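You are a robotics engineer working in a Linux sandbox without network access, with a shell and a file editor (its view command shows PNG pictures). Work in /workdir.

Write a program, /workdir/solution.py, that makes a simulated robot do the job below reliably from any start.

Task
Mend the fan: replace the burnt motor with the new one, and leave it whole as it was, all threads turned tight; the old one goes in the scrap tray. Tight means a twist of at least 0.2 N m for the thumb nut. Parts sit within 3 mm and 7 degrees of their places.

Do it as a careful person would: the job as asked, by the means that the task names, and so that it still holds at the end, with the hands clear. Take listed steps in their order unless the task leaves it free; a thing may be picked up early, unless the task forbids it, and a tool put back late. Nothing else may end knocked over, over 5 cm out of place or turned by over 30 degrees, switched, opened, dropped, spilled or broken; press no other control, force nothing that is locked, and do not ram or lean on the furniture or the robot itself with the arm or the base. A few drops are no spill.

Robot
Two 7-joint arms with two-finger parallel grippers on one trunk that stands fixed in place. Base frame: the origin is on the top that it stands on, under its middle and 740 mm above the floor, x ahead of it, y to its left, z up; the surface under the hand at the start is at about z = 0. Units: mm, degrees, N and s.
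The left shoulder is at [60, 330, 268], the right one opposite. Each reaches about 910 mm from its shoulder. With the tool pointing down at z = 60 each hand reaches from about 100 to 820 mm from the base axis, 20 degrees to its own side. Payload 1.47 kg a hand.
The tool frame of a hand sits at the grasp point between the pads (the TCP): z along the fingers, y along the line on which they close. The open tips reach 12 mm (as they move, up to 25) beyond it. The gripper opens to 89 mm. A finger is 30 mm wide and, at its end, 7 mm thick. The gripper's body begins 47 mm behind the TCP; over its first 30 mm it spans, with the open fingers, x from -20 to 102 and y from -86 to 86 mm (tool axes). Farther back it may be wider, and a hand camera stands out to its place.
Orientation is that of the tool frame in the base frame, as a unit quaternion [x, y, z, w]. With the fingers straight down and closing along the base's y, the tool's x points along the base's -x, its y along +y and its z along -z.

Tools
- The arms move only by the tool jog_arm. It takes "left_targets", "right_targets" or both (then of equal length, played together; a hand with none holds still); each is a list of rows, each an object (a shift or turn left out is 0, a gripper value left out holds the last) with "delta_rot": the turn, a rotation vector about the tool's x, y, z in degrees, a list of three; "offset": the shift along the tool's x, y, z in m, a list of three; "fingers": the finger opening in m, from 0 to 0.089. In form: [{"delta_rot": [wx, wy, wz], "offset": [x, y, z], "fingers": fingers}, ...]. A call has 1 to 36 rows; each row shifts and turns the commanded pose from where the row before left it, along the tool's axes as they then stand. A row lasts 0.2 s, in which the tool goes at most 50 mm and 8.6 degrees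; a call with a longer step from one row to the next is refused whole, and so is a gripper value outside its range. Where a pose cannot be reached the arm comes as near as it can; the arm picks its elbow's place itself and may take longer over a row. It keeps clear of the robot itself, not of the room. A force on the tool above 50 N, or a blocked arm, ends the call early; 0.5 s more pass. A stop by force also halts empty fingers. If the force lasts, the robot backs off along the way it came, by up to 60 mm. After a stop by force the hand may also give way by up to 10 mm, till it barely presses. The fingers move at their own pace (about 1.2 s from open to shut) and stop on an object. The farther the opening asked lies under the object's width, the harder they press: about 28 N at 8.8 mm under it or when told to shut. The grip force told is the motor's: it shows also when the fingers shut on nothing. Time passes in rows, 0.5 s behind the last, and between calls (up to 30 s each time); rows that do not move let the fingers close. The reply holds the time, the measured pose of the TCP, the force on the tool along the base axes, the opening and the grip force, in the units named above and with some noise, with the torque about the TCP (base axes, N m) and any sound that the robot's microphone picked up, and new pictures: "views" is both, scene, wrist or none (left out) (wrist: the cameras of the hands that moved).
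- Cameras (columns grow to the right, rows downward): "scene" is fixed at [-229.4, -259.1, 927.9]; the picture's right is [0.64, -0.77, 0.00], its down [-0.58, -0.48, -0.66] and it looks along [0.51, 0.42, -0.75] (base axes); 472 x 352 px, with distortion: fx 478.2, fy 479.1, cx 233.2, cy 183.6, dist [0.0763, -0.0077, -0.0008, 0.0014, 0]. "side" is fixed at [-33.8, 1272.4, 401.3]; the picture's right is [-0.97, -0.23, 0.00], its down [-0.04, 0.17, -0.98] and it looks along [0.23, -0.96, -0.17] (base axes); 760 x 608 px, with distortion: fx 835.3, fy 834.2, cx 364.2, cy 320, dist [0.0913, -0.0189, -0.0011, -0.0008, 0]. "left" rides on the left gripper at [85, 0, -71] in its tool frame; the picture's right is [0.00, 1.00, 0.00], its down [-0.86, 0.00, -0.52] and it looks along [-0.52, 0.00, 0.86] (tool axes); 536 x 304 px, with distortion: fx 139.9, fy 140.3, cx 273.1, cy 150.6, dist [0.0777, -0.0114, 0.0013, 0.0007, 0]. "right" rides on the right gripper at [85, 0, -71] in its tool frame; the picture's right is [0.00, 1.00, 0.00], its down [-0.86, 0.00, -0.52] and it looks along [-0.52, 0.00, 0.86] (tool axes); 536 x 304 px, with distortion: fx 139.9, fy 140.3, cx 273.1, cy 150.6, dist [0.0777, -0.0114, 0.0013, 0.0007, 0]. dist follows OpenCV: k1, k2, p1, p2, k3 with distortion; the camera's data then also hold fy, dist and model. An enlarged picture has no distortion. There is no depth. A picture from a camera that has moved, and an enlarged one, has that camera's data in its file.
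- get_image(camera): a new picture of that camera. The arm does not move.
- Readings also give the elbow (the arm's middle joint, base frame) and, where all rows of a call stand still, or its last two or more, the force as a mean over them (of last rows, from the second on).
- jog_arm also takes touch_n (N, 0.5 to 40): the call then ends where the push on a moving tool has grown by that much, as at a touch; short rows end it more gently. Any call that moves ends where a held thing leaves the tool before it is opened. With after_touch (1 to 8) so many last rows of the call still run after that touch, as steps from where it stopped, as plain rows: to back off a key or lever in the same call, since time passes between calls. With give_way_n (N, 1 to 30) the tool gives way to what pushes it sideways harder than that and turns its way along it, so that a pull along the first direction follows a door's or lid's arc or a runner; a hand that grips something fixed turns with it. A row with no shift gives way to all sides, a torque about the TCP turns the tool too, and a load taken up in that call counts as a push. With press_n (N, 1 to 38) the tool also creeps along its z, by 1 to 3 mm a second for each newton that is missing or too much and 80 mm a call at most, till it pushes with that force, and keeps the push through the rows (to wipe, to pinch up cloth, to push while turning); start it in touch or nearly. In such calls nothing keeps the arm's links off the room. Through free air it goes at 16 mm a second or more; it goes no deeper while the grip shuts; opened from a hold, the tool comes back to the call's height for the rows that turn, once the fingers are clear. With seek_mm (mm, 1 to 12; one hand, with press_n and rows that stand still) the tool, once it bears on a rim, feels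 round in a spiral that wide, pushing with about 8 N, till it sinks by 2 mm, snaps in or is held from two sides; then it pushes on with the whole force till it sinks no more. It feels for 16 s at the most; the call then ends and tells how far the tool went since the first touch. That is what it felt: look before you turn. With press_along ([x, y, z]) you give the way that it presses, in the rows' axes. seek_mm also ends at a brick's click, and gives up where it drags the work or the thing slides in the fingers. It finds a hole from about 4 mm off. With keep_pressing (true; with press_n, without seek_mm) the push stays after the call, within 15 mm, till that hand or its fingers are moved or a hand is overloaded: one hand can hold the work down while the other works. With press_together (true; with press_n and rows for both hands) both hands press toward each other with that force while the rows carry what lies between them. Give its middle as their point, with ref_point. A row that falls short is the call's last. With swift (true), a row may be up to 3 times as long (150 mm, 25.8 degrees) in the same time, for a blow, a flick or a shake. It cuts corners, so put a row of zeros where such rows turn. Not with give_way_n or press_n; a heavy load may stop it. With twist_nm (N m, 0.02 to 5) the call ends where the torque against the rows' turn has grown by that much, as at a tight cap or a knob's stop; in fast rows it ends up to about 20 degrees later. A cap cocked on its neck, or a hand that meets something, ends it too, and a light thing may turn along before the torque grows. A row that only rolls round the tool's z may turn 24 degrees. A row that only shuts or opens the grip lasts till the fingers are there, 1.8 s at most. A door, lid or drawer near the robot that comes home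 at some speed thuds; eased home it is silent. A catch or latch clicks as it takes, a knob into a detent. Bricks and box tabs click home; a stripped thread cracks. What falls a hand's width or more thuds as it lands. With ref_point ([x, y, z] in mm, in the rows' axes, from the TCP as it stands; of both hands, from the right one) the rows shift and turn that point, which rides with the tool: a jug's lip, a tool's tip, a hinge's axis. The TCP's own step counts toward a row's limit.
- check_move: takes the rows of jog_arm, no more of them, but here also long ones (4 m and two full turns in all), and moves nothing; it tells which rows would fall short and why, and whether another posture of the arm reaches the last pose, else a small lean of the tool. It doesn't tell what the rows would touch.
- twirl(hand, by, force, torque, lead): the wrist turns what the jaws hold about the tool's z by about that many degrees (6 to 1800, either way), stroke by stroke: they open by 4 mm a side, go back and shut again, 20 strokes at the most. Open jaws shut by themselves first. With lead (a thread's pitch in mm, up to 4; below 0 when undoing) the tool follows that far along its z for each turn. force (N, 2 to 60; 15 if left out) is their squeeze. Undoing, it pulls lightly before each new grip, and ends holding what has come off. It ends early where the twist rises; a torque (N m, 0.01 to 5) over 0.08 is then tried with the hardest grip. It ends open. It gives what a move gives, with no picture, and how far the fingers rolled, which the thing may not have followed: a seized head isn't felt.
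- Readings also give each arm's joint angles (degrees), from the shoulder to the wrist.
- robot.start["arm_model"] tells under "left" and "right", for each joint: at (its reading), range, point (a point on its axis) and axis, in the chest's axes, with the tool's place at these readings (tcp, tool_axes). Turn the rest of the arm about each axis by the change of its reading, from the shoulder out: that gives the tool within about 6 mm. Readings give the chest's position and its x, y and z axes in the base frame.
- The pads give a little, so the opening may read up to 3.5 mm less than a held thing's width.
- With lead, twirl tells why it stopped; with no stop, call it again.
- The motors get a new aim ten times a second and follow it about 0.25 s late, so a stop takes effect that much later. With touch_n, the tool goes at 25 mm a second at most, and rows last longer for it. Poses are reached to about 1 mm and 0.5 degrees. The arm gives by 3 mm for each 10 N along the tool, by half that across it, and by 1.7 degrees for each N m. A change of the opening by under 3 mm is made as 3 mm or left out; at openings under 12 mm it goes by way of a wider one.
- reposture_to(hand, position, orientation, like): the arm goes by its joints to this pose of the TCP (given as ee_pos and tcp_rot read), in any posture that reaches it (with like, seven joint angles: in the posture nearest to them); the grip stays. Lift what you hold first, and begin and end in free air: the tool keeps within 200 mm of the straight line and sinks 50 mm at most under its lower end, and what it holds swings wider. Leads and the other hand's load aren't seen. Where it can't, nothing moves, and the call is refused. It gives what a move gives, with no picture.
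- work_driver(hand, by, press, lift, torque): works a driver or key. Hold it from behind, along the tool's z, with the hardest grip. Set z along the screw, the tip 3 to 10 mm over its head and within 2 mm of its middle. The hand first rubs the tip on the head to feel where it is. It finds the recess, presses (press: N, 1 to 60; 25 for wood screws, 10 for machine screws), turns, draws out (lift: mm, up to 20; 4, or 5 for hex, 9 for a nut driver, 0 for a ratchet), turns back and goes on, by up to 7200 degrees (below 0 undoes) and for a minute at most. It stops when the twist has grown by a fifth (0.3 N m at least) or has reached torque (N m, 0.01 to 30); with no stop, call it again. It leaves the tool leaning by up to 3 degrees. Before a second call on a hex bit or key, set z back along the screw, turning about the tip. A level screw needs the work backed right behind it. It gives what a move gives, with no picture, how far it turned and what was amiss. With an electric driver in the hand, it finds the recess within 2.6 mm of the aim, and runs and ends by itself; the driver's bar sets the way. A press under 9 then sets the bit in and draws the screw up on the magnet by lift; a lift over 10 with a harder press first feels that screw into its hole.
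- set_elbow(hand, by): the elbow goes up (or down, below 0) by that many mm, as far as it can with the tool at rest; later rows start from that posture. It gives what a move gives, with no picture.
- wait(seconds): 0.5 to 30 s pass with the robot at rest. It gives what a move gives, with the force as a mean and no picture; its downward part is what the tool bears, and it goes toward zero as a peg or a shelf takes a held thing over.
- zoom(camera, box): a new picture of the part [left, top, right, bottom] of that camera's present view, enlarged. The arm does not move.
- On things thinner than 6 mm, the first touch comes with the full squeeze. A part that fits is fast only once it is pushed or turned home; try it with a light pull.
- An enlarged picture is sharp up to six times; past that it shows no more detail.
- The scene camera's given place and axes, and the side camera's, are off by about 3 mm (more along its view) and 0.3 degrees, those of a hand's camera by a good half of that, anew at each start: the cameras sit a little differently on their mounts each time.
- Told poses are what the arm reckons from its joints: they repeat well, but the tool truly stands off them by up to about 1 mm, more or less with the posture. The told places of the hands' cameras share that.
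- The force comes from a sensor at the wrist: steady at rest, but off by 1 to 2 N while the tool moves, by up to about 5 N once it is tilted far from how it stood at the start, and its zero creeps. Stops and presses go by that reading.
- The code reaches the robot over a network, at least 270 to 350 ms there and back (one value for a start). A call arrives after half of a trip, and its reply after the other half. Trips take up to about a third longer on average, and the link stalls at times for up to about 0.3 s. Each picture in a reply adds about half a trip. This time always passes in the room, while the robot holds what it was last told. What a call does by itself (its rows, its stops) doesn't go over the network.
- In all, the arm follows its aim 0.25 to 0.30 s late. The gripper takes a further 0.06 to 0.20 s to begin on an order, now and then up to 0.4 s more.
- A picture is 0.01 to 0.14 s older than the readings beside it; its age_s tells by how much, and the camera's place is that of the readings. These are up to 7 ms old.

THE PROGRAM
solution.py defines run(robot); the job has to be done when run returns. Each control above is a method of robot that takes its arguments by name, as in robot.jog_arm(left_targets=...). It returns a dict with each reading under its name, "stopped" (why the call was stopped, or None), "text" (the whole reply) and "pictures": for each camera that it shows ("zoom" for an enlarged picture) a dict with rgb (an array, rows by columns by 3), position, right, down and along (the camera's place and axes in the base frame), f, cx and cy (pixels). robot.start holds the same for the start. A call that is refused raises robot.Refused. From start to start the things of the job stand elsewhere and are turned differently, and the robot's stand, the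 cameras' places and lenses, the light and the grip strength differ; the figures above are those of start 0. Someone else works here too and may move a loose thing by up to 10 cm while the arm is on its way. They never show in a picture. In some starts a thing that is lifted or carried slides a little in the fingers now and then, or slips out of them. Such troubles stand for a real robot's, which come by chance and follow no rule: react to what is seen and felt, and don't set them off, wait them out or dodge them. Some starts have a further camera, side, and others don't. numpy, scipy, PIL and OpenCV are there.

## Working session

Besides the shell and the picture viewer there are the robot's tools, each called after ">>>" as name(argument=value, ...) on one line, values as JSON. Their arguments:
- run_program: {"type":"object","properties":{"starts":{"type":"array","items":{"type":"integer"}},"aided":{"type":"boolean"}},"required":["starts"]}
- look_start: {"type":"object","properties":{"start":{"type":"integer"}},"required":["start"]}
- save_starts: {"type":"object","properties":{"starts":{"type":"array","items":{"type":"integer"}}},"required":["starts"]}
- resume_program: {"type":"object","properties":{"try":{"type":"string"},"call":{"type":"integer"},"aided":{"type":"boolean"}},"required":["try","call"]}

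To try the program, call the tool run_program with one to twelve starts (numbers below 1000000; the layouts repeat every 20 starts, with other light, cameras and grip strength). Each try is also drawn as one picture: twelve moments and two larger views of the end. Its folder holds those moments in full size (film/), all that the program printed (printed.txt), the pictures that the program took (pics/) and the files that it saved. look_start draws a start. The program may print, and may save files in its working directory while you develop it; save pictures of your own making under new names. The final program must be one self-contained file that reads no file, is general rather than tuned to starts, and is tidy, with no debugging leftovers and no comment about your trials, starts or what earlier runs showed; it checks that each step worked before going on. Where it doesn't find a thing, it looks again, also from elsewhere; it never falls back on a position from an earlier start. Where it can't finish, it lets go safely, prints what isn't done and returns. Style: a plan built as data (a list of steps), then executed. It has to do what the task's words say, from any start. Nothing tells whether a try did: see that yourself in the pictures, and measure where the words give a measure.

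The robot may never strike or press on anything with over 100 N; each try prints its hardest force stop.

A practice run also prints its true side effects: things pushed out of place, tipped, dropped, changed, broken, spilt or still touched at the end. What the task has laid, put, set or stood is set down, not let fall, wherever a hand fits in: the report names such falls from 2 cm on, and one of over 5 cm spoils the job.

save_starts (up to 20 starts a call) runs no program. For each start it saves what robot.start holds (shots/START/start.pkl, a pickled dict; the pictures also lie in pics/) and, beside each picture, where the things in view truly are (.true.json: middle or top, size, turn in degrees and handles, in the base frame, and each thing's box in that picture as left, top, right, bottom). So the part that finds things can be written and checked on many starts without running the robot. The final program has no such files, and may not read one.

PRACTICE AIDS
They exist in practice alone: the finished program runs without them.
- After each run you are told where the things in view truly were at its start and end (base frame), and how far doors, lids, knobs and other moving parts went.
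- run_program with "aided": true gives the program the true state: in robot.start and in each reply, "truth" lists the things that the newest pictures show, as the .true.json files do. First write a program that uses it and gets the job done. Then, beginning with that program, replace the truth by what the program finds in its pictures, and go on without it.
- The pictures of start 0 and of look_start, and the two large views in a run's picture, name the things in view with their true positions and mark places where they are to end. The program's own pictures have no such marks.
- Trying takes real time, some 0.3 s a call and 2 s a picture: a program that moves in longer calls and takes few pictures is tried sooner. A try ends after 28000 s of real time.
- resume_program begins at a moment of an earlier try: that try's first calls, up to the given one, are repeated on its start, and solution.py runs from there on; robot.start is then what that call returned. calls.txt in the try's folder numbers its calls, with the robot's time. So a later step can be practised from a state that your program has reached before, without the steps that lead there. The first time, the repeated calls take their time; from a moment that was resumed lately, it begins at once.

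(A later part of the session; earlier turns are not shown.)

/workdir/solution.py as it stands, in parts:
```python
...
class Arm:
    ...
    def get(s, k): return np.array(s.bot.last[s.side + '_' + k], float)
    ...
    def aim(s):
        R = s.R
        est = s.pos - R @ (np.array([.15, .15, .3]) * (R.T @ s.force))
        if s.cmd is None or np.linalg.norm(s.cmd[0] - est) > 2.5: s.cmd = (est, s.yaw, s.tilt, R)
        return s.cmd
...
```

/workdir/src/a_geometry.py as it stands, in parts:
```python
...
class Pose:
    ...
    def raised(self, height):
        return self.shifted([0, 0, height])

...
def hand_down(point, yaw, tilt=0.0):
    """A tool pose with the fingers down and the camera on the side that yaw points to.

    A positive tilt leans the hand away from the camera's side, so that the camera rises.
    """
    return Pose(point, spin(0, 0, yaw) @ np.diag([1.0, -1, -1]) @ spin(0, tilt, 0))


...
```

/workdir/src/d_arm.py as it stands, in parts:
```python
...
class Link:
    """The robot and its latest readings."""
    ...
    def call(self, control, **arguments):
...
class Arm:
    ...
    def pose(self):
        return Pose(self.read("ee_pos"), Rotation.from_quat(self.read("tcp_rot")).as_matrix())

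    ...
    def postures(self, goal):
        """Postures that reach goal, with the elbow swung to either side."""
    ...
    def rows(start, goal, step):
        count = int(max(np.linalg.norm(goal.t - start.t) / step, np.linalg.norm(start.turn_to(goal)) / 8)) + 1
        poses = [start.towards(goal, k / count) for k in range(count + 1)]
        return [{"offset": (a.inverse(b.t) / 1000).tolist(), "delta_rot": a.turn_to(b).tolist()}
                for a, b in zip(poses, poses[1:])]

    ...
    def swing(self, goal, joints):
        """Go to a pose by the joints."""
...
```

```bash
cd /workdir; cat src/b_shapes.py
```

```text
# -------------------------------------------------------------------------------------- shapes
# Each shape has its origin under its axis.  The motor's coil lies towards x, in the fan too.

CORNERS = list(product((-70, 70), repeat=2))
STUDS = (-54, 54)
BLADE = [(9.2, 1.8, 15.1), (24.5, 5.4, 15.1), (42.2, 12.2, 15.5), (50.9, 10.7, 15.5), (55.2, 1.5, 15.2),
         (54.4, -9.6, 8.1), (51.3, -19.5, 2.1), (44.2, -27.4, 1.4), (34.5, -27.3, 1.2), (18.8, -15.9, 1.0),
         (6.9, -6.4, 0.9)]

FRAME = Shape(
    cylinders=[(x, y, *part) for x, y in CORNERS for part in ((5.35, 6, 98), (3, 98, 105))]
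    + [(0, y, *part) for y in STUDS for part in ((5.8, 6, 49), (3, 49, 65))] + [(0, 0, 13, 6, 12)],
    boxes=[(-83.8, 83.8, -83.8, 83.8, 0, 5.6)],
    colours={"solid": [dots(rectangle(-79, 79, -79, 79, 6), 20), circle(35, 6, count=6)],
             "mat": [dots(rectangle(-91, 91, -91, 91, 6), 23)]},
    period=90, spacing=4)
GUARD = Shape(
    cylinders=[(x, y, 7.35, 0, 12.1) for x, y in CORNERS] + [(0, 0, 15.9, 8.9, 24.6)],
    rods=[(circle(radius, 10.6, count=60), 1.3) for radius in (28, 41, 54, 67)]
    + [(spoke, 2.55) for spoke in around([[12, 12, 10.6], [64, 64, 10.6]], 4)],
    colours={"solid": [circle(4, 12, x, y, 4) for x, y in CORNERS] + [circle(12, 24, count=8)],
             "mat": [circle(84, 12, count=4), circle(47, 12, count=4)] + around([[84, 56, 12], [56, 84, 12]], 4)},
    period=90, spacing=4)
WHEEL = Shape(
    cylinders=[(0, 0, 8.95, 0, 29.4)], lines=around(BLADE, 5),
    colours={"solid": around([[22, -5, 9], [40, 6, 9], [50, 0, 9], [47, -16, 9], [37, -19, 9]], 5),
             "mat": around([[42, 22, 9], [62, 0, 9], [59, -17, 9]], 5)},
    period=72, spacing=2.5)
NUT = Shape(
    cylinders=[(0, 0, 12.45, 6.4, 16.5)], lines=[circle(3.3, 16.5), circle(1, 0)],
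    colours={"brass": [circle(9, 16, count=10)], "mat": [circle(17, 16, count=10)]},
    period=1, spacing=1.5)
BRIDGE = Shape(
    boxes=[(-16.7, 16.7, -65.6, 65.6, 9.9, 12.5), (-16.7, -15.3, -59, 59, 0, 9.9), (15.3, 16.7, -59, 59, 0, 9.9)],
    lines=[circle(10.4, 12.5)] + [circle(3.65, 12.5, 0, y) for y in STUDS],
    colours={"solid": [dots(rectangle(-13, 13, -62, 62, 12), 13)], "mat": [dots(rectangle(-22, 22, -71, 71, 12), 15)]},
    period=180, spacing=2.5)
GROMMET = Shape(
    cylinders=[(0, 0, 12.3, 0, 10.2), (0, 0, 9.5, 10.2, 14.8)], lines=[circle(7.5, 14.8)],
    colours={"dark": [circle(10, 10, count=10)], "mat": [circle(17, 10, count=10)]},
    period=1, spacing=1.5)
BURNT_MOTOR, NEW_MOTOR = (Shape(
    cylinders=[(0, 0, 10.85, 23.9, 30.2), (0, 0, 7, 30.2, 37.3), (0, 0, 1.9, 37.3, 81.3)],
    boxes=[(-21.4, 42.4, -23, 23, 9.8, 23.9), (23.9, 47.9, -15.9, 15.9, 1, 34.4)],
    colours={coil: [dots(rectangle(27, 45, -12, 12, 34), 8)], "solid": [dots(rectangle(-17, 20, -19, 19, 24), 12)],
             "mat": [dots(rectangle(-28, 58, -30, 30, 24), 15)]},
    spacing=2.5) for coil in ("dark", "blue"))
TRAY = Shape(
    boxes=[(-65, -62, -75, 75, 0, 34), (62, 65, -75, 75, 0, 34), (-65, 65, -75, -72, 0, 34), (-65, 65, 72, 75, 0, 34)],
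    colours={"red": [dots(rectangle(-58, 58, -68, 68, 34), 18)], "mat": [dots(rectangle(-72, 72, -82, 82, 34), 20)]},
    period=180, spacing=6)
LEAFLET = Shape(
    boxes=[(0.575 * z - 97, 97, -212, 212, z, z + 22) for z in range(0, 264, 22)],
    colours={"solid": [dots([[-91, -205, 10], [-91, 205, 10]], 25)]
             + [[[0.575 * z - 97, y, z] for y in (-203, 203)] for z in (10, 60, 60, 120, 120)],
             "mat": [dots([[-105, -205, 0], [-105, 205, 0]], 25)]
             + [[[0.575 * z - 97, y, z] for y in (-222, 222)] for z in (10, 60, 60, 120, 120)]},
    spacing=25)
TRUNK = Shape(
    cylinders=[(0, 0, 52, 0, 70)] + [(60, y, *part) for y in (-330, 330) for part in ((65, 0, 20), (48, 20, 330))],
    boxes=[(-40, 75, -32, 32, 65, 115)] + [(-z / 4 - 20, 45 - z / 4, -25, 25, z, z + 100) for z in range(110, 800, 100)],
    spacing=20)


@lru_cache(maxsize=None)
def gripper(opening):
    """The fingers and the gripper's body, in the tool frame."""
    tip = np.interp(opening, [0, 24, 50, 70, 89], [24, 25, 22.8, 18.5, 12.2])
    finger = [(15.5, 7, tip - 8, tip), (15.5, 13, -18, tip - 8), (8, 24, -30, -12), (8, 52, -50, -28)]
    return Shape(boxes=[(-24, 37, -51, 51, -150, -47)]
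                 + [(-half, half, *sorted((side * opening / 2, side * (opening / 2 + thick))), z0, z1)
                    for half, thick, z0, z1 in finger for side in (-1, 1)], spacing=8)


WRIST = Shape(cylinders=[(0, 0, 52, -300, -150)], boxes=[(76, 108, -14, 14, -98, -63), (37, 92, -10, 10, -150, -85)],
              spacing=15)


@dataclass
class Handling:
    """How a part is held and fitted."""
    width: float                # of the part between the fingers
    tips: tuple                 # where the finger tips go, as (x, z) on the part
    lead: float                 # how far above its seat it can first meet the fan
    turns: tuple = None         # the yaws of the hand on the part; None where the grip is round
    tilts: tuple = (0,)
    squeeze: float = 0.0        # the opening asked when gripping


@dataclass(eq=False)
class Thing:
    name: str
    shape: Shape
    handling: Handling = None
    seat: Pose = None           # its place in the fan, in the frame's axes
    pose: Pose = None
    place: str = "table"        # or "fan", "hand" or "tray"
    tight: bool = False         # the fan has to be held down to get it off


def list_things():
    motor = Handling(46, (14, 15), 10, turns=(0, 180), tilts=(0, -20, 20))
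    nut = Handling(24.8, (0, 6), 14)
    things = [
        Thing("frame", FRAME), Thing("tray", TRAY), Thing("leaflet", LEAFLET),
        Thing("new motor", NEW_MOTOR, motor, upright(z=6)),
        Thing("burnt motor", BURNT_MOTOR, motor, upright(z=6), place="fan"),
        Thing("grommet", GROMMET, Handling(24.8, (0, 2), 50, squeeze=19), upright(z=38), place="fan"),
        Thing("bridge", BRIDGE, Handling(34, (0, 5), 48, turns=(-90, 90)), upright(z=40), place="fan"),
        Thing("first nut", NUT, nut, upright(0, STUDS[0], 52), place="fan"),
        Thing("second nut", NUT, nut, upright(0, STUDS[1], 52), place="fan"),
        Thing("wheel", WHEEL, Handling(18, (0, 19.5), 19), upright(z=70), place="fan"),
        Thing("guard", GUARD, Handling(32, (0, 14), 9), upright(z=98), place="fan", tight=True)]
    return {thing.name: thing for thing in things}
```

```bash
cd /workdir; cat src/c_vision.py
```

```text
# -------------------------------------------------------------------------------------- vision

class View:
    """A picture with its camera.  Mount corrects the camera's told place (mm) and turn (degrees)."""

    def __init__(self, picture, mount=np.zeros(6), fingers=()):
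        self.told = Pose(picture["position"], np.array([picture[k] for k in ("right", "down", "along")], float).T)
        self.focal = np.array([picture["f"], picture.get("fy") or picture["f"]])
        self.centre = np.array([picture["cx"], picture["cy"]])
        self.distortion = picture.get("dist")
        self.rgb = np.asarray(picture["rgb"], np.float32)
        self.fingers = list(fingers)
        self.remount(mount)
        smooth = cv2.GaussianBlur(np.sqrt(self.rgb + 6), (0, 0), 0.9)
        self.slopes = [cv2.Sobel(smooth, -1, 1, 0) / 8, cv2.Sobel(smooth, -1, 0, 1) / 8]
        self.grain = max(0.04, float(np.median(np.linalg.norm(self.slopes[0], axis=2))))

    def remount(self, mount):
        self.camera = self.told * Pose(mount[:3], spin(*mount[3:]))
        self.eye = self.camera.t

    def project(self, points):
        local = self.camera.inverse(points)
        depth = np.maximum(local[..., 2], 1.0)
        x, y = local[..., 0] / depth, local[..., 1] / depth
        if self.distortion is not None:
            k1, k2, p1, p2 = self.distortion[:4]
            r2 = np.minimum(x * x + y * y, 5.0)
            gain = 1 + k1 * r2 + k2 * r2 * r2
            x, y = (x * gain + 2 * p1 * x * y + p2 * (r2 + 2 * x * x),
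                    y * gain + 2 * p2 * x * y + p1 * (r2 + 2 * y * y))
        return np.stack([x, y], -1) * self.focal + self.centre

    def shows(self, pixels):
        return ((pixels > 2) & (pixels < np.array(self.rgb.shape[1::-1]) - 3)).all(-1)

    @staticmethod
    def sample(image, pixels, outside=0.0):
        return cv2.remap(image, pixels.astype(np.float32), None, cv2.INTER_LINEAR, borderValue=outside)

    @lru_cache(maxsize=12)
    def colour(self, name):
        """How surely each pixel has the named colour, from 0 to 1; shadows hardly change it."""
        r, g, b = np.log(cv2.GaussianBlur(self.rgb, (0, 0), 0.8) + 8).transpose(2, 0, 1)
        mat = ramp(2 * g - r - b, 0.13, 0.25) * ramp(g - r, 0.0, 0.08)
        if name == "dark":
            return (1 - mat) * ramp(np.percentile(g, 70) - g, 0.5, 0.9).astype(np.float32)
        return {"mat": mat,
                "blue": ramp(b - r, 0.55, 0.85) * ramp(b - g, 0.15, 0.35),
                "red": ramp(r - g, 0.6, 1.0),
                "brass": ramp(np.minimum(r, g) - b, 0.2, 0.45) * ramp(g - r, -0.6, -0.4)}[name]

    def edges(self, shape, pose, others=()):
        """The visible edge points of a shape, their pixels, their normals in the picture, and
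        by how many pixels each edge moves along its normal for a mm along each base axis."""
        points, tangents = pose(shape.outline(pose.inverse(self.eye))), shape.tangents @ pose.R.T
        pixels = self.project(points)
        seen = self.shows(pixels)
        for body, place in [(shape, pose), *others, *self.fingers]:
            seen[seen] = ~body.hides(place.inverse(points[seen]), place.inverse(self.eye))
        points, pixels = points[seen], pixels[seen]
        normals = unit(self.project(points + 0.1 * tangents[seen]) - pixels)[:, ::-1] * [1, -1]
        gains = [((self.project(points + 0.1 * axis) - pixels) * normals).sum(1) * 10 for axis in np.eye(3)]
        return points, pixels, normals, np.stack(gains, 1)

    def profiles(self, pixels, normals, reach):
        """The strength, from 0 to 1, of edges with these normals, up to reach pixels to each side."""
        if not len(pixels):
            return np.zeros((0, 2 * reach + 1))
        track = pixels[:, None] + np.arange(-reach, reach + 1)[:, None] * normals[:, None]
        by_x, by_y = (self.sample(slope, track) for slope in self.slopes)
        nx, ny = normals[:, 0, None, None], normals[:, 1, None, None]
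        strength = np.linalg.norm(by_x * nx + by_y * ny, axis=2) - 0.5 * np.linalg.norm(by_y * nx - by_x * ny, axis=2)
        strength = np.maximum(0, strength - self.grain)
        return strength / (strength + 0.25 + 2 * self.grain)

    def nearest_edges(self, pixels, normals, reach=4):
        """How far along its normal the likeliest edge lies from each pixel, and its weight."""
        profiles = self.profiles(pixels, normals, reach + 1)
        before, here, after = profiles[:, :-2], profiles[:, 1:-1], profiles[:, 2:]
        offsets = np.arange(-reach, reach + 1) + (after - before) / np.maximum(4 * here - 2 * (before + after), 1e-6)
        weights = np.where((here > before) & (here >= after), here ** 2 / (1 + (offsets / (reach / 3)) ** 2) ** 2, 0)
        best = np.arange(len(pixels)), weights.argmax(1)
        return np.clip(offsets[best], -reach, reach), weights[best]


def moved(pose, change, pivot):
    """The pose shifted by change[:3] and turned about pivot by change[3:], both in base axes."""
    turn = spin(*change[3:])
    return Pose(pivot + change[:3] + turn @ (pose.t - pivot), turn @ pose.R)


def leverage(points, gains, pivot):
    """Pixels of edge movement for each mm of shift and each degree of turn about pivot."""
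    return np.hstack([gains, np.radians(np.cross(points - pivot, gains))])


def fit(view, shape, guess, play, others=(), axes=np.eye(3)):
    """Lay a shape on the picture's edges.  Play is how far it may shift along and turn about the
    given axes from the guess.  Returns its pose and how well the edges agree, from 0 to 1."""
    pose, pivot = guess, guess(shape.middle)
    scale = np.kron(np.eye(2), axes) * play
    trials = np.random.default_rng(0).uniform(-1, 1, (2500, 6))
    trials[0] = state = np.zeros(6)
    for spread in (1, 0.5, 0.2):
        points, pixels, normals, gains = view.edges(shape, pose, others)
        if len(points) < 12:
            return guess, 0.0
        shifts = spread * trials @ (leverage(points, gains, pivot) @ scale).T
        reach = int(min(np.abs(shifts).max(), 90)) + 1
        profiles = maximum_filter1d(view.profiles(pixels, normals, reach), 1 + 2 * int(shifts.std() / 6), axis=1)
        hits = profiles[np.arange(len(points)), np.clip(np.rint(shifts).astype(int), -reach, reach) + reach]
        scores = hits.mean(1) * (1 - 0.04 * ((state + spread * trials) ** 2)[:, np.nonzero(play)[0]].mean(1))
        state = state + spread * trials[scores.argmax()]
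        pose = moved(guess, scale @ state, pivot)
    for reach in (6, 5, 4, 4, 3, 3):
        points, pixels, normals, gains = view.edges(shape, pose, others)
        offsets, weights = view.nearest_edges(pixels, normals, reach)
        rows = leverage(points, gains, pivot) @ scale
        weighted = rows.T * weights * 60 / max(len(points), 60)
        state = state + np.linalg.solve(weighted @ rows + np.eye(6), weighted @ offsets - state)
        pose = moved(guess, scale @ state, pivot)
    return pose, agreement(view, shape, pose, others)


def agreement(view, shape, pose, others=()):
    """The share of a shape's visible edges that the picture has in the same place."""
    _, pixels, normals, _ = view.edges(shape, pose, others)
    return float(np.sum(ramp(view.nearest_edges(pixels, normals)[1], 0.02, 0.1)) / max(len(pixels), 20))


def calibrate(views, shape, pose):
    """Work out a hand camera's mount from views of one thing that stands on the table.
    Returns the mount and the thing's pose."""
    doubt = np.array([2, 2, 2, 0.2, 0.2, 0.2, 50, 50, 0.3, 0.05, 0.05, 20])
    starts = [fit(view, shape, pose, [5, 5, 0, 0, 0, 2])[0] for view in views]
    state = np.zeros(12)
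    for round_ in range(10):
        normal, pull = np.eye(12), -state
        place = moved(pose, (doubt * state)[6:], pose.t)
        for view, start in zip(views, starts):
            matched = start if round_ == 0 else place
            points, pixels, normals, gains = view.edges(shape, matched)
            offsets, weights = view.nearest_edges(pixels, normals)
            offsets = offsets + ((points - place(matched.inverse(points))) * gains).sum(1)
            by_camera = -leverage(points, gains, view.eye) @ np.kron(np.eye(2), view.camera.R)
            rows = np.hstack([by_camera, leverage(points, gains, pose.t)]) * doubt
            weighted = rows.T * weights * 100 / max(len(points), 100)
            normal, pull = normal + weighted @ rows, pull + weighted @ offsets
        state = state + np.linalg.solve(normal, pull)
        for view in views:
            view.remount((doubt * state)[:6])
    return (doubt * state)[:6], moved(pose, (doubt * state)[6:], pose.t)


class Chart:
    """The colours that some views show, laid out on a grid over the table at any height."""

    def __init__(self, views, low, high, cell):
        self.views, self.low, self.cell, self.layers = views, np.array(low, float), cell, {}
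        axes = [np.arange(a, b, cell) for a, b in zip(low, high)]
        self.grid = np.stack(np.meshgrid(*axes, indexing="ij"), -1)

    def layer(self, name, z):
        """Bare mat counts where any view shows it; 'solid' is the opposite.  Unseen cells are 0."""
        if (name, z) not in self.layers:
            points = np.dstack([self.grid, np.full(self.grid.shape[:2], z)])
            colour = "mat" if name == "solid" else name
            found = np.max([v.sample(v.colour(colour), v.project(points), -1.0) for v in self.views], 0)
            self.layers[name, z] = np.where(found < 0, 0, 1 - found if name == "solid" else found)
        return self.layers[name, z]

    def search(self, shape, z=0.0, count=3):
        """The likeliest poses of a shape that stands upright at height z, as (score, pose)."""
        margin = int(max(np.abs(p[:, :2]).max() for p in shape.colours.values()) * 1.5 / self.cell) + 1
        rows, columns = self.grid.shape[:2]
        padded = {(name, h): np.pad(self.layer(name, z + h), margin)
                  for name, points in shape.colours.items() for h in set(points[:, 2])}
        best, best_yaw = np.zeros((2, rows, columns))
        for yaw in np.arange(0, shape.period, max(3.0, np.degrees(1.5 * self.cell / shape.radius))):
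            score = 1.0
            for name, points in shape.colours.items():
                cells = margin + np.rint(upright(yaw=yaw)(points)[:, :2] / self.cell).astype(int)
                score = score * sum(padded[name, h][i:i + rows, j:j + columns]
                                    for (i, j), h in zip(cells, points[:, 2])) / len(points)
            best_yaw[score > best] = yaw
            best = np.maximum(best, score)
        best, found = cv2.GaussianBlur(best, (0, 0), 1.0), []
        for _ in range(count):
            cell = np.unravel_index(best.argmax(), best.shape)
            found.append((float(best[cell]), upright(*self.grid[cell], z, best_yaw[cell])))
            best[np.linalg.norm(self.grid - self.grid[cell], axis=2) < shape.radius] = 0
        return found
```

```bash
cd /workdir; cat src/d_arm.py
```

```text
# ---------------------------------------------------------------------------------------- arms

class Trouble(Exception):
    """A step did not go as planned."""


class Slipped(Trouble):
    """The part has left the fingers."""


class Link:
    """The robot and its latest readings."""

    def __init__(self, robot):
        self.robot, self.readings = robot, dict(robot.start)

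    def call(self, control, **arguments):
        try:
            reply = getattr(self.robot, control)(**arguments)
        except self.robot.Refused as refusal:
            raise Trouble(f"{control} was refused: {refusal}") from refusal
        self.readings.update(reply)
        return reply


class Arm:
    GIVE = np.array([0.15, 0.15, 0.3])      # mm for each newton, along the tool's axes

    def __init__(self, link, side):
        start = link.robot.start
        self.link, self.side, self.outward = link, side, 1 if side == "left" else -1
        model, chest = start["arm_model"][side], Pose(start["chest position"], np.array(start["chest axes"]).T)
        self.zero, self.limits = np.array(model["at"]), np.array(model["range"])
        self.pivots, self.axes = chest(model["point"]), unit(np.array(model["axis"]) @ chest.R.T)
        self.tool = chest * Pose(model["tcp"], np.array(model["tool_axes"]).T)
        self.shoulder = self.pivots[0]
        self.lens = View(start["pictures"][side], fingers=[(gripper(round(self.opening)), self.pose)])
        self.lens_tool = self.pose
        self.mount = np.zeros(6)
        self.aim = self.pose
        self.load = self.grip = None        # the thing held, and its pose in the tool frame
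        self.resting = self.bracing = False

    def read(self, name):
        return np.array(self.link.readings[f"{self.side}_{name}"], float)

    @property
    def pose(self):
        return Pose(self.read("ee_pos"), Rotation.from_quat(self.read("tcp_rot")).as_matrix())

    @property
    def force(self):
        return self.read("contact_force")

    @property
    def opening(self):
        return float(self.read("grip_width"))

    def holds(self, thing):
        wide_enough = self.opening > 0.6 * thing.handling.width
        return wide_enough and self.opening < thing.handling.width + 4 and self.read("gripper_force") > 3

    def bodies(self, pose, opening=None):
        """The hand, with what it carries, as (shape, pose) for a pose of the tool."""
        hand = [(gripper(round(self.opening if opening is None else opening)), pose), (WRIST, pose)]
        return hand + ([(self.load.shape, pose * self.grip)] if self.load else [])

    # Kinematics: each of these works on many postures at once.

    def forward(self, joints):
        """The joints' places and axes, and the tool's place and turn."""
        R, t = np.tile(np.eye(3), (len(joints), 1, 1)), np.zeros((len(joints), 3))
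        places, axes = [], []
        for pivot, axis, angles in zip(self.pivots, self.axes, (joints - self.zero).T):
            places.append(R @ pivot + t)
            axes.append(R @ axis)
            turn = Rotation.from_rotvec(axes[-1] * angles[:, None], degrees=True).as_matrix()
            R, t = turn @ R, np.einsum("nij,nj->ni", turn, t - places[-1]) + places[-1]
        return np.stack(places, 1), np.stack(axes, 1), R @ self.tool.t + t, R @ self.tool.R

    def solve(self, joints, goal, free=np.ones(7)):
        """Bring the tool to goal by the least joint movement; also tells which postures get there."""
        for _ in range(20):
            places, axes, t, R = self.forward(joints)
            error = np.hstack([goal.t - t, 250 * Rotation.from_matrix(goal.R @ R.transpose(0, 2, 1)).as_rotvec()])
            reached = np.linalg.norm(error, axis=1) < 1.5
            if reached.all():
                break
            J = np.concatenate([np.cross(axes, t[:, None] - places), 250 * axes], 2) * free[:, None]
            step = (J @ np.linalg.solve(J.transpose(0, 2, 1) @ J + 100 * np.eye(6), error[..., None]))[..., 0]
            joints = joints + np.degrees(step / np.maximum(1, np.abs(step).max(1, keepdims=True) / 0.35))
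        return joints, reached

    def postures(self, goal):
        """Postures that reach goal, with the elbow swung to either side."""
        joints = np.array([[0, -20, swing, 130, roll, 60, 0.0]
                           for swing in range(-75, 76, 15) for roll in ((0,) if goal.lean > 175 else (-80, 0, 80))])
        _, axes, t, _ = self.forward(joints)
        bearings = [np.arctan2(p[..., 1] - self.shoulder[1], p[..., 0] - self.shoulder[0]) for p in (goal.t, t)]
        joints[:, 0] = np.degrees(bearings[0] - bearings[1]) * axes[:, 0, 2]
        _, axes, _, R = self.forward(joints)
        roll = R.transpose(0, 2, 1) @ goal.R
        joints[:, 6] = (np.degrees(np.arctan2(roll[:, 1, 0] - roll[:, 0, 1], roll[:, 0, 0] + roll[:, 1, 1]))
                        * (axes[:, 6] * R[:, :, 2]).sum(1))
        joints, reached = self.solve(joints, goal, free=np.array([1, 1, 0, 1, 1, 1, 1]))
        return wrap(joints[reached] - self.limits.mean(1)) + self.limits.mean(1)

    def skeleton(self, joints):
        """Points along the upper arm, the forearm and the wrist."""
        places, _, t, _ = self.forward(joints)
        corners = [places[:, 1], places[:, 3], places[:, 5], places[:, 6], (places[:, 6] + t) / 2]
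        return np.stack([a + (b - a) * share for a, b in zip(corners, corners[1:]) for share in (0.5, 1)], 1)

    # Moves

    def command(self, control, **arguments):
        """A call that moves this arm; checks afterwards that the load is still there."""
        self.resting = False
        reply = self.link.call(control, **arguments)
        if reply["stopped"]:
            self.take_aim()
        if self.load and not self.holds(self.load):
            thing, self.load = self.load, None
            thing.place, thing.pose = "table", upright(*self.pose.t[:2], 0, thing.pose.yaw)
            raise Slipped(f"the {thing.name} slipped out of the fingers")
        return reply

    def take_aim(self):
        pose = self.pose
        self.aim = pose.shifted(-pose.R @ (self.GIVE * (self.force @ pose.R)))

    def jog(self, rows, **options):
        return self.command("jog_arm", **{f"{self.side}_targets": rows}, **options)

    @staticmethod
    def rows(start, goal, step):
        count = int(max(np.linalg.norm(goal.t - start.t) / step, np.linalg.norm(start.turn_to(goal)) / 8)) + 1
        poses = [start.towards(goal, k / count) for k in range(count + 1)]
        return [{"offset": (a.inverse(b.t) / 1000).tolist(), "delta_rot": a.turn_to(b).tolist()}
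                for a, b in zip(poses, poses[1:])]

    def move(self, goal, step=40.0, touch=None, opening=None):
        """Go in a straight line.  With touch, stop at that force and tell whether it was felt."""
        rows = self.rows(self.aim, goal, step)
        if opening is not None:
            rows[0]["fingers"] = opening / 1000
        self.aim = goal
        for first in range(0, len(rows), 36):
            stopped = self.jog(rows[first:first + 36], **({"touch_n": touch} if touch else {}))["stopped"]
            if stopped and touch and "as much as was asked" in stopped:
                return True
            if stopped:
                raise Trouble(f"the {self.side} arm was stopped: {stopped}")
        return False

    def settle(self, goal, within=0.6, opening=None):
        """Go to a pose in free air and correct what is left."""
        self.move(goal, opening=opening)
        for _ in range(2):
            if np.linalg.norm(self.pose.t - goal.t) < within and np.linalg.norm(self.pose.turn_to(goal)) < 0.6:
                return
            self.aim = self.pose
            self.move(goal)
        if np.linalg.norm(self.pose.t - goal.t) > within + 2:
            raise Trouble(f"the {self.side} hand did not get to its place")

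    def can_move(self, goal):
        rows = self.rows(self.aim, goal, 30)[:36]
        return "fall short" not in self.link.call("check_move", **{f"{self.side}_targets": rows})["text"]

    def swing(self, goal, joints):
        """Go to a pose by the joints."""
        self.aim, start = goal, self.aim
        try:
            stopped = self.command("reposture_to", hand=self.side, position=goal.t.tolist(), like=joints.tolist(),
                                   orientation=Rotation.from_matrix(goal.R).as_quat().tolist())["stopped"]
        except Trouble:
            self.take_aim()
            raise
        if stopped:
            raise Trouble(f"the {self.side} arm was stopped: {stopped}")

    def set_fingers(self, opening):
        self.jog([{"fingers": opening / 1000}, {}])

    def push(self, force, rounds=5, until=None):
        """Bear on what the hand touches till the force on the tool is this one (base axes).
        Ends early, and says so, when the sound named by until is heard."""
        for _ in range(rounds):
            missing = force - self.force
            if np.linalg.norm(missing) < 1 + 0.05 * np.linalg.norm(force):
                break
            self.move(self.aim.shifted(-self.aim.R @ (0.9 * self.GIVE * (missing @ self.aim.R))), step=2.5)
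            if until and until in self.link.readings["text"]:
                return True
        return False

    def twirl(self, **options):
        reply = self.link.call("twirl", hand=self.side, **options)
        self.take_aim()
        return reply

    def look(self, points=None, margin=0.0):
        """A picture from this hand, enlarged to the points and margin mm round them."""
        if points is None:
            picture = self.link.call("get_image", camera=self.side)["pictures"][self.side]
        else:
            points = np.vstack([points + [x, y, 0] for x, y in product((-margin, margin), repeat=2)])
            pixels = self.lens.project((self.lens_tool * self.pose.inverse)(points))
            full = np.array(self.lens.rgb.shape[1::-1])
            low, high = np.clip(pixels.min(0), 0, full), np.clip(pixels.max(0), 0, full)
            size = np.clip(high - low, full / 6, full)
            low = np.clip((low + high - size) / 2, 0, full - size)
            box = [int(edge) for edge in (*low, *(low + size))]
            picture = self.link.call("zoom", camera=self.side, box=box)["pictures"]["zoom"]
        return View(picture, self.mount, [(gripper(round(self.opening)), self.pose)])
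```

```bash
cd /workdir; cat dev/lib0.py; cat dev/hold0.py; cat dev/dims.py; cat last.sh; cat mont.py; ls runs
```

```text
import numpy as np, cv2, pickle, time
from scipy.spatial.transform import Rotation as Rot
np.set_printoptions(precision=2, suppress=True, linewidth=200)

def rz(a):
    return Rot.from_euler('z', a, degrees=True).as_matrix()
def down(yaw, tilt=0.0):
    return rz(yaw) @ np.diag([-1.0, 1, -1]) @ Rot.from_euler('y', tilt, degrees=True).as_matrix()
def wrap(a, p=360.0):
    return (a + p / 2) % p - p / 2

class Arm:
    def __init__(s, bot, side):
        s.bot, s.side, s.robot = bot, side, bot.robot
        s.sign = 1 if side == 'left' else -1
        s.sh = np.array([60, 330 * s.sign]); s.cmd = None
    def get(s, k): return np.array(s.bot.last[s.side + '_' + k], float)
    @property
    def pos(s): return s.get('ee_pos')
    @property
    def R(s): return Rot.from_quat(s.get('tcp_rot')).as_matrix()
    @property
    def yaw(s):
        R = s.R
        return np.degrees(np.arctan2(-R[0, 1], R[1, 1]))
    @property
    def tilt(s):
        M = down(s.yaw).T @ s.R
        return np.degrees(np.arctan2(M[0, 2], M[2, 2]))
    @property
    def width(s): return float(s.get('grip_width'))
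    @property
    def force(s): return s.get('contact_force')
    def plane(s, p):
        return np.degrees(np.arctan2(p[1] - s.sh[1], p[0] - s.sh[0]))
    def report(s, tag=''):
        r = s.bot.last
        print(f"[{s.bot.n}] {tag} t={r['time_s']} {s.side} pos={s.pos} yaw={s.yaw:.1f} tilt={s.tilt:.1f} F={s.force} T={s.get('ft_torque')} w={s.width} gf={s.get('gripper_force')} j={s.get('joint angles').round().astype(int)} el={s.get('elbow').round().astype(int)} {(r['stopped'] or '')[:110]}")
        extra = [l for l in r['text'].split('\n') if not l.startswith(('left_', 'right_', 'chest', 'time_s', 'left joints', 'right joints', 'stopped in row', 'stops so far', 'hardest press'))]
        if extra: print('     ', ' | '.join(extra))
    def jog(s, rows, **kw):
        r = s.bot.call('jog_arm', **{s.side + '_targets': rows}, **kw)
        return r
    def go(s, pos=None, yaw=None, tilt=None, fingers=None, step=40.0, turn=8.0, quiet=False, hold=0, **kw):
        p0, y0, t0, R0 = s.aim()
        p1 = p0 if pos is None else np.array(pos, float)
        t1 = t0 if tilt is None else tilt
        dy = 0.0
        if yaw is not None:
            j7 = s.get('joint angles')[6]
            dpl = wrap(s.plane(p1) - s.plane(p0))
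            dy = wrap(yaw - y0)
            dy = min((dy - 360, dy, dy + 360), key=lambda d: abs(j7 + s.sign * (d - dpl)))
        n = int(max(1, np.ceil(np.linalg.norm(p1 - p0) / step), np.ceil(np.hypot(dy, t1 - t0) / turn)))
        rows, P, R = [], p0, R0
        for k in range(1, n + 1):
            u = k / n
            Pn, Rn = p0 + u * (p1 - p0), down(y0 + u * dy, t0 + u * (t1 - t0))
            row = dict(offset=(R.T @ (Pn - P) / 1000).tolist(), delta_rot=Rot.from_matrix(R.T @ Rn).as_rotvec(degrees=True).tolist())
            if fingers is not None: row['fingers'] = fingers / 1000
            rows.append(row); P, R = Pn, Rn
        rows += [{}] * hold
        for i in range(0, len(rows), 36):
            r = s.jog(rows[i:i + 36], **kw)
            if r['stopped']: break
        s.cmd = None if r['stopped'] or 'press_n' in kw or 'give_way_n' in kw else (p1, y0 + dy, t1, R)
        if r['stopped'] and 'limit' in r['stopped']:
            s.report('FORCE'); raise RuntimeError('force stop')
        if not quiet: s.report(f'go {p1} {yaw} {tilt} {kw}')
        return r
    def aim(s):
        R = s.R
        est = s.pos - R @ (np.array([.15, .15, .3]) * (R.T @ s.force))
        if s.cmd is None or np.linalg.norm(s.cmd[0] - est) > 2.5: s.cmd = (est, s.yaw, s.tilt, R)
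        return s.cmd
    def dz(s, d, **kw): return s.go(s.aim()[0] + [0, 0, d], **kw)
    def twirl(s, **kw):
        r = s.bot.call('twirl', hand=s.side, **kw); s.cmd = None; s.report(f'twirl {kw}'); return r
    def grip(s, w):
        s.jog([dict(fingers=w / 1000), {}, {}]); s.report(f'grip {w}')
    def cam(s):
        R = s.R
        c = s.bot.mount[s.side]
        return dict(c, position=s.pos + R @ c['position'], right=R @ c['right'], down=R @ c['down'], along=R @ c['along'])
    def view(s, P, yaw, elev, dist, k=None, name='v'):
        # camera axis at elevation elev (90 = straight down), target in the upper part of the picture
        tilt = elev - 90 + 15
        R = down(yaw, tilt)
        d = Rot.from_euler('y', -15, degrees=True).apply([0, 0, 1.0])
        tcp = np.array(P, float) - R @ (d * dist + [85, 0, -71])
        s.go(tcp, yaw, tilt, quiet=True)
        return s.zoom(P, k, name)
    def snap(s, name=None):
        r = s.bot.call('get_image', camera=s.side)
        return s.bot.keep(r['pictures'][s.side], name, s)
    def zoom(s, P, k=4, name=None):
        u, v = project(s.cam(), np.array([P], float))[0]
        w, h = 536 / k, 304 / k
        l, t = np.clip(u - w / 2, 0, 536 - w), np.clip(v - h / 2, 0, 304 - h)
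        r = s.bot.call('zoom', camera=s.side, box=[int(round(x)) for x in (l, t, l + w, t + h)])
        return s.bot.keep(r['pictures']['zoom'], name, s)

def project(c, P):
    d = np.asarray(P, float) - c['position']
    z = d @ c['along']
    x, y = d @ c['right'] / z, d @ c['down'] / z
    if c.get('dist') is not None:
        k1, k2, p1, p2, k3 = c['dist']
        r2 = x * x + y * y
        g = 1 + k1 * r2 + k2 * r2 ** 2 + k3 * r2 ** 3
        x, y = x * g + 2 * p1 * x * y + p2 * (r2 + 2 * x * x), y * g + p1 * (r2 + 2 * y * y) + 2 * p2 * x * y
    return np.stack([c['f'] * x + c['cx'], c.get('fy', c['f']) * y + c['cy']], -1)

class Bot:
    def __init__(s, robot):
        s.robot, s.last, s.n = robot, dict(robot.start), 0
        s.L, s.Rt = Arm(s, 'left'), Arm(s, 'right')
        s.mount = {}
        for a in (s.L, s.Rt):
            s.mount[a.side] = dict(position=np.array([85., 0, -71]), right=np.array([0, 1., 0]), down=np.array([-.8557, 0, -.5175]), along=np.array([-.5175, 0, .8557]), f=139.9, fy=140.3, cx=273.1, cy=150.6, dist=[0.0777, -0.0114, 0.0013, 0.0007, 0])
        s.pics = []
    def call(s, f, **kw):
        r = getattr(s.robot, f)(**kw)
        s.n += 1
        s.last = {**s.last, **r}
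        return r
    def keep(s, p, name, arm=None):
        p = dict(p, name=name, truth=s.last.get('truth'), n=s.n)
        if arm: p.update(tcp=arm.pos, R=arm.R, width=arm.width, side=arm.side)
        pickle.dump(p, open(f'p{s.n:03d}_{name}.pkl', 'wb'))
        cv2.imwrite(f'p{s.n:03d}_{name}.png', p['rgb'][:, :, ::-1])
        return p
    def zoomfix(s, cam, P, k, name):
        c = s.robot.start['pictures'].get(cam) or s.call('get_image', camera=cam)['pictures'][cam]
        H, W = c['rgb'].shape[:2]
        u, v = project(c, np.array([P], float))[0]
        w, h = W / k, H / k
        l, t = np.clip(u - w / 2, 0, W - w), np.clip(v - h / 2, 0, H - h)
        r = s.call('zoom', camera=cam, box=[int(round(x)) for x in (l, t, l + w, t + h)])
        return s.keep(r['pictures']['zoom'], name)
    def truth(s, *names):
        for t in s.last.get('truth') or []:
            if not names or t['name'] in names: print('   truth', t['name'], t.get('centre'), t.get('yaw'), t.get('tilt'), t.get('foot_top_z'))
def hold(H, F, x=36, y=68, tilt=-38, f=35):
    s = H.sign
    yaw = -90 * s
    Rm = down(yaw, tilt)
    tip = F + [x, s * y, 6]          # lowest edge of the shut finger tips
    tcp = tip - Rm @ [15, 0, 24]
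    H.go(tcp + [0, s * 90, 150], yaw, tilt, fingers=0)
    H.go(tcp + [0, s * 50, 40])
    H.go(tcp + [0, 0, 8], touch_n=5)
    H.go(tcp + [0, 0, -5], touch_n=3)
    H.go(None, press_n=f, keep_pressing=True, press_along=(Rm.T @ [0, 0, -1]).tolist(), hold=6)
    return tcp
def unhold(H):
    H.cmd = None
    H.go(H.pos + [0, 0, 10], step=10)
    H.go(H.pos + [0, H.sign * 50, 35])
    H.go(H.pos + [0, H.sign * 40, 130])
exec(open('/workdir/src/a_geometry.py').read()); exec(open('/workdir/src/c_vision.py').read())
import pickle, sys
np.set_printoptions(precision=2, suppress=True, linewidth=200)
def L(n): return pickle.load(open('/workdir/runs/'+n+'.pkl','rb'))
def overlay(view, bodies, k=2, crop=True):
    im = cv2.resize((255*(view.rgb/255)**.7).astype(np.uint8), None, fx=k, fy=k, interpolation=cv2.INTER_CUBIC)
    allp=[]
    for i,(sh,po) in enumerate(bodies):
        _,px,n,_ = view.edges(sh,po,[b for j,b in enumerate(bodies) if j!=i])
        o,w = view.nearest_edges(px,n)
        for p,ww in zip(px,w):
            cv2.circle(im,tuple(np.rint(((p+.5)*k-.5)*8).astype(int).tolist()),8,(0,255,0) if ww>.06 else (255,0,0),-1,cv2.LINE_AA,3)
        allp.append(px)
    if crop and len(np.vstack(allp)):
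        a=np.vstack(allp); lo=np.maximum(0,(a.min(0)-12)*k).astype(int); hi=((a.max(0)+12)*k).astype(int)
        im=im[lo[1]:hi[1],lo[0]:hi[0]]
    return im
def tile(ims,cols=3,size=(520,420),name='/workdir/pics/m.png',labels=None):
    W,H=size; rows=(len(ims)+cols-1)//cols
    M=np.zeros((H*rows,W*min(cols,len(ims)),3),np.uint8)
    for k,i in enumerate(ims):
        s=min(W/i.shape[1],H/i.shape[0]); i=cv2.resize(i,(int(i.shape[1]*s),int(i.shape[0]*s)),interpolation=cv2.INTER_AREA if s<1 else cv2.INTER_CUBIC)
        M[(k//cols)*H:(k//cols)*H+i.shape[0],(k%cols)*W:(k%cols)*W+i.shape[1]]=i
        if labels: cv2.putText(M,labels[k],((k%cols)*W+3,(k//cols)*H+14),0,.45,(255,255,0),1,cv2.LINE_AA)
    cv2.imwrite(name,M[:,:,::-1])
def fitdims(make, dims, items, doubt=1.0, rounds=8, free=(3,3,.3,.1,.1,3)):
    """items: [(view, pose, others)]"""
    names=list(dims); d=np.array([dims[n] for n in names],float); d0=d.copy()
    sh=make(**dims)
    poses=[fit(v,sh,p,[5,5,0,0,0,4],o)[0] for v,p,o in items]
    nd=len(d); st=np.zeros((len(items),6)); free=np.array(free)
    for r in range(rounds):
        sh=make(**dict(zip(names,d))); shs=[make(**dict(zip(names,d+1e-4*e))) for e in np.eye(nd)]
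        N=np.zeros((nd+6*len(items),)*2); b=np.zeros(len(N))
        N[:nd,:nd]+=np.eye(nd)/doubt**2; b[:nd]-=(d-d0)/doubt**2
        for i,(v,_,o) in enumerate(items):
            po=poses[i]; e=po.inverse(v.eye)
            pts,px,nr,g=v.edges(sh,po,o); off,w=v.nearest_edges(px,nr,6 if r<4 else 4)
            base=sh.outline(e); idx=np.array([np.argmin(np.linalg.norm(base-q,axis=1)) for q in po.inverse(pts)])
            Jd=np.stack([(((s.outline(e)[idx]-base[idx])@po.R.T)*g).sum(1)/1e-4 if len(s.points)==len(sh.points) else 0*off for s in shs],1)
            J=np.zeros((len(pts),len(N))); J[:,:nd]=Jd; sl=slice(nd+6*i,nd+6*i+6); J[:,sl]=leverage(pts,g,po.t)
            N+=(J.T*w)@J; b+=(J.T*w)@off
            N[sl,sl]+=np.diag(1/free**2); b[sl]-=st[i]/free**2
        x=np.linalg.solve(N,b); d+=x[:nd]
        for i in range(len(items)):
            c=x[nd+6*i:nd+6*i+6]; st[i]+=c; poses[i]=moved(poses[i],c,poses[i].t)
    sd=np.sqrt(np.diag(np.linalg.inv(N)))[:nd]
    print(', '.join(f'{n}={x:.2f}(±{s:.2f})' for n,x,s in zip(names,d,sd)))
    sh=make(**dict(zip(names,d)))
    for (v,p,o),po in zip(items,poses): print('  ',po.t-p.t,round(wrap(po.yaw-p.yaw),2),round(agreement(v,sh,po,o),2))
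    return sh,poses
def truth_pose(p,name,k=0):
    t=[t for t in p['truth'] if t['name']==name][k]
    po=upright(*t['centre'][:2],t['foot_top_z'][0],t['yaw']+90)
    off={'new motor':(-14,0,0),'burnt motor':(-14,0,0),'fan wheel':(-0.6,1.2,0)}.get(name,(0,0,0))
    return po*Pose(off)

def joint(models, items, rounds=10, verbose=True, mounts=None):
    """models: {name:(make,dims,doubt)}; items: [(view, camkey, model, pose, sigma6, others_fn)]"""
    off={}; x0=[]; sg=[]
    for m,(mk,d,db) in models.items(): off[m]=slice(len(x0),len(x0)+len(d)); x0+=list(d.values()); sg+=[db]*len(d)
    for c in sorted({i[1] for i in items},key=str): off[c]=slice(len(x0),len(x0)+6); x0+=list((mounts or {}).get(c,[0]*6)); sg+=[4,4,4,.4,.4,.4] if 'side' in str(c) else [2,2,2,.2,.2,.2]
    for k,i in enumerate(items): off[k]=slice(len(x0),len(x0)+6); x0+=[0]*6; sg+=list(i[4])
    x0=np.array(x0,float); sg=np.array(sg,float); x=x0.copy()
    for r in range(rounds):
        N=np.diag(1/sg**2); b=-(x-x0)/sg**2; S={}
        for m,(mk,d,db) in models.items():
            v=x[off[m]]; S[m]=(mk(**dict(zip(d,v))),[mk(**dict(zip(d,v+1e-4*e))) for e in np.eye(len(v))])
        out=[]
        for k,(v,c,m,p,s6,ofn) in enumerate(items):
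            v.remount(x[off[c]]); sh,shs=S[m]; po=moved(p,x[off[k]],p.t)
            o=[(S[n][0] if isinstance(n,str) else n,po*q) for n,q in ofn]
            mt=fit(v,sh,po,[6,6,0,0,0,3] if r==0 else [2,2,0,0,0,1],o)[0] if r<3 else po
            e=mt.inverse(v.eye)
            pts,px,nr,g=v.edges(sh,mt,o); f,w=v.nearest_edges(px,nr,6 if r<6 else 4)
            f=f+((pts-po(mt.inverse(pts)))*g).sum(1)
            base=sh.outline(e); idx=np.array([np.argmin(np.linalg.norm(base-q,axis=1)) for q in mt.inverse(pts)])
            J=np.zeros((len(pts),len(x)))
            if shs: J[:,off[m]]=np.stack([(((s.outline(e)[idx]-base[idx])@po.R.T)*g).sum(1)/1e-4 if len(s.points)==len(sh.points) else 0*f for s in shs],1)
            J[:,off[k]]=leverage(pts,g,po.t); J[:,off[c]]=-leverage(pts,g,v.eye)@np.kron(np.eye(2),v.camera.R)
            if 'side' in str(c): w=w*.1
            N+=(J.T*w)@J; b+=(J.T*w)@f
            out.append((v,[(sh,po)]+o,f'{k} {m} {agreement(v,sh,po,o):.2f} {x[off[k]].round(1)}'))
        x+=np.linalg.solve(N,b)
    sd=np.sqrt(np.diag(np.linalg.inv(N)))
    for m,(mk,d,db) in models.items(): print(m,', '.join(f'{n}={a:.2f}(±{s:.1f})' for n,a,s in zip(d,x[off[m]],sd[off[m]])))
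    for c in {i[1] for i in items}: print(c,x[off[c]],sd[off[c]])
    if verbose:
        for o in out: print(o[2])
    return out
#!/bin/bash
ls -d /workdir/runs/* | sort -V | tail -${1:-1}
import sys
from PIL import Image, ImageDraw
def mont(files, out, cols=3, scale=1.0, label=True):
    ims=[Image.open(f).convert('RGB') for f in files]
    if scale!=1: ims=[i.resize((int(i.width*scale),int(i.height*scale)),Image.LANCZOS) for i in ims]
    w0=min(i.width for i in ims); ims=[i if i.width==w0 else i.resize((w0,int(i.height*w0/i.width)),Image.LANCZOS) for i in ims]
    W=max(i.width for i in ims);H=max(i.height for i in ims)
    rows=(len(ims)+cols-1)//cols
    M=Image.new('RGB',(W*min(cols,len(ims)),H*rows))
    d=ImageDraw.Draw(M)
    for k,i in enumerate(ims):
        M.paste(i,((k%cols)*W,(k//cols)*H))
        if label: d.text(((k%cols)*W+3,(k//cols)*H+3),'/'.join(files[k].split('/')[-3:]),fill=(255,255,0))
    M.save(out)
if __name__=='__main__':
    mont(sys.argv[3:],'/workdir/pics/m.png',int(sys.argv[1]),float(sys.argv[2]))
002_start19
003_start19
004_start16
005_start16
006_start0
007_start16
008_start16
009_start16
010_start16
011_start16
012_start16
013_start16
014_start16
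015_start16
016_start16
017_start16
```

View /workdir/start0/pics/000_scene.png

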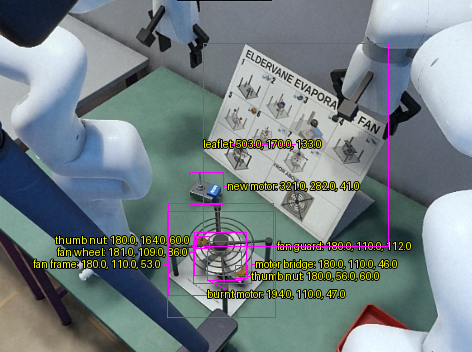

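View /workdir/start0/pics/000_side.png

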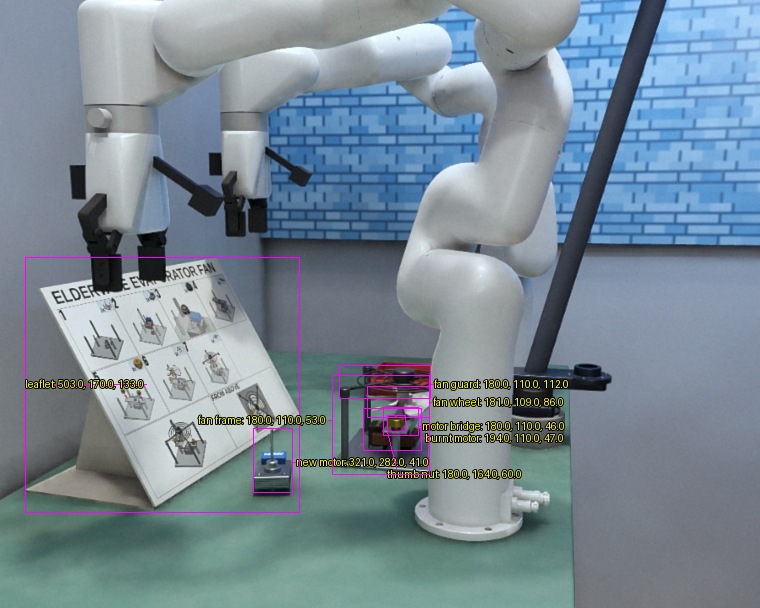

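```bash
cd /workdir; cat > dev/p1.py <<'EOF'

import pickle, time
np.set_printoptions(precision=2, suppress=True, linewidth=200)
def run(robot):
    t0=time.time()
    link = Link(robot)
    arms = [Arm(link, s) for s in ("left", "right")]
    print({k:(type(v)) for k,v in robot.start.items()})
    print(robot.start["arm_model"]["left"].keys(), arms[0].limits, arms[1].limits, arms[0].pivots)
    out=[]
    for arm in arms:
        goal = hand_down([300, 200*arm.outward, 380], 0, 15)
        P = arm.postures(goal)
        print(P.round())
        r = link.call("check_move", **{f"{arm.side}_targets": arm.rows(arm.aim, arm.aim.raised(10), 30)}); print(r.keys(), r["text"])
        r = link.call("check_move", **{f"{arm.side}_targets": arm.rows(arm.aim, arm.aim.raised(900), 300)}); print(r["text"])
        ok = [p for p in P if (p>arm.limits[:,0]+5).all() and (p<arm.limits[:,1]-5).all()]
        j = min(ok, key=lambda p: abs(p[2]))
        arm.swing(goal, j)
        print(link.readings["text"])
    for arm in arms:
        for box in (None, [134,0,402,304],[0,100,536,200]):
            r = link.call("get_image", camera=arm.side) if box is None else link.call("zoom", camera=arm.side, box=box)
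            p = list(r["pictures"].values())[0]
            print(box, p["rgb"].shape, {k:v for k,v in p.items() if k!="rgb"}, [k for k in r.keys()][:30], time.time()-t0)
            out.append(dict(p, truth=r.get("truth"), tool=(arm.pose.t, arm.pose.R), side=arm.side, box=box))
    pickle.dump(out, open("survey.pkl","wb"))
    print("real", t0, time.time())
EOF
cat src/a_geometry.py src/b_shapes.py src/c_vision.py src/d_arm.py dev/p1.py > solution.py; python -c "import solution"
```

```text
(no output)
```

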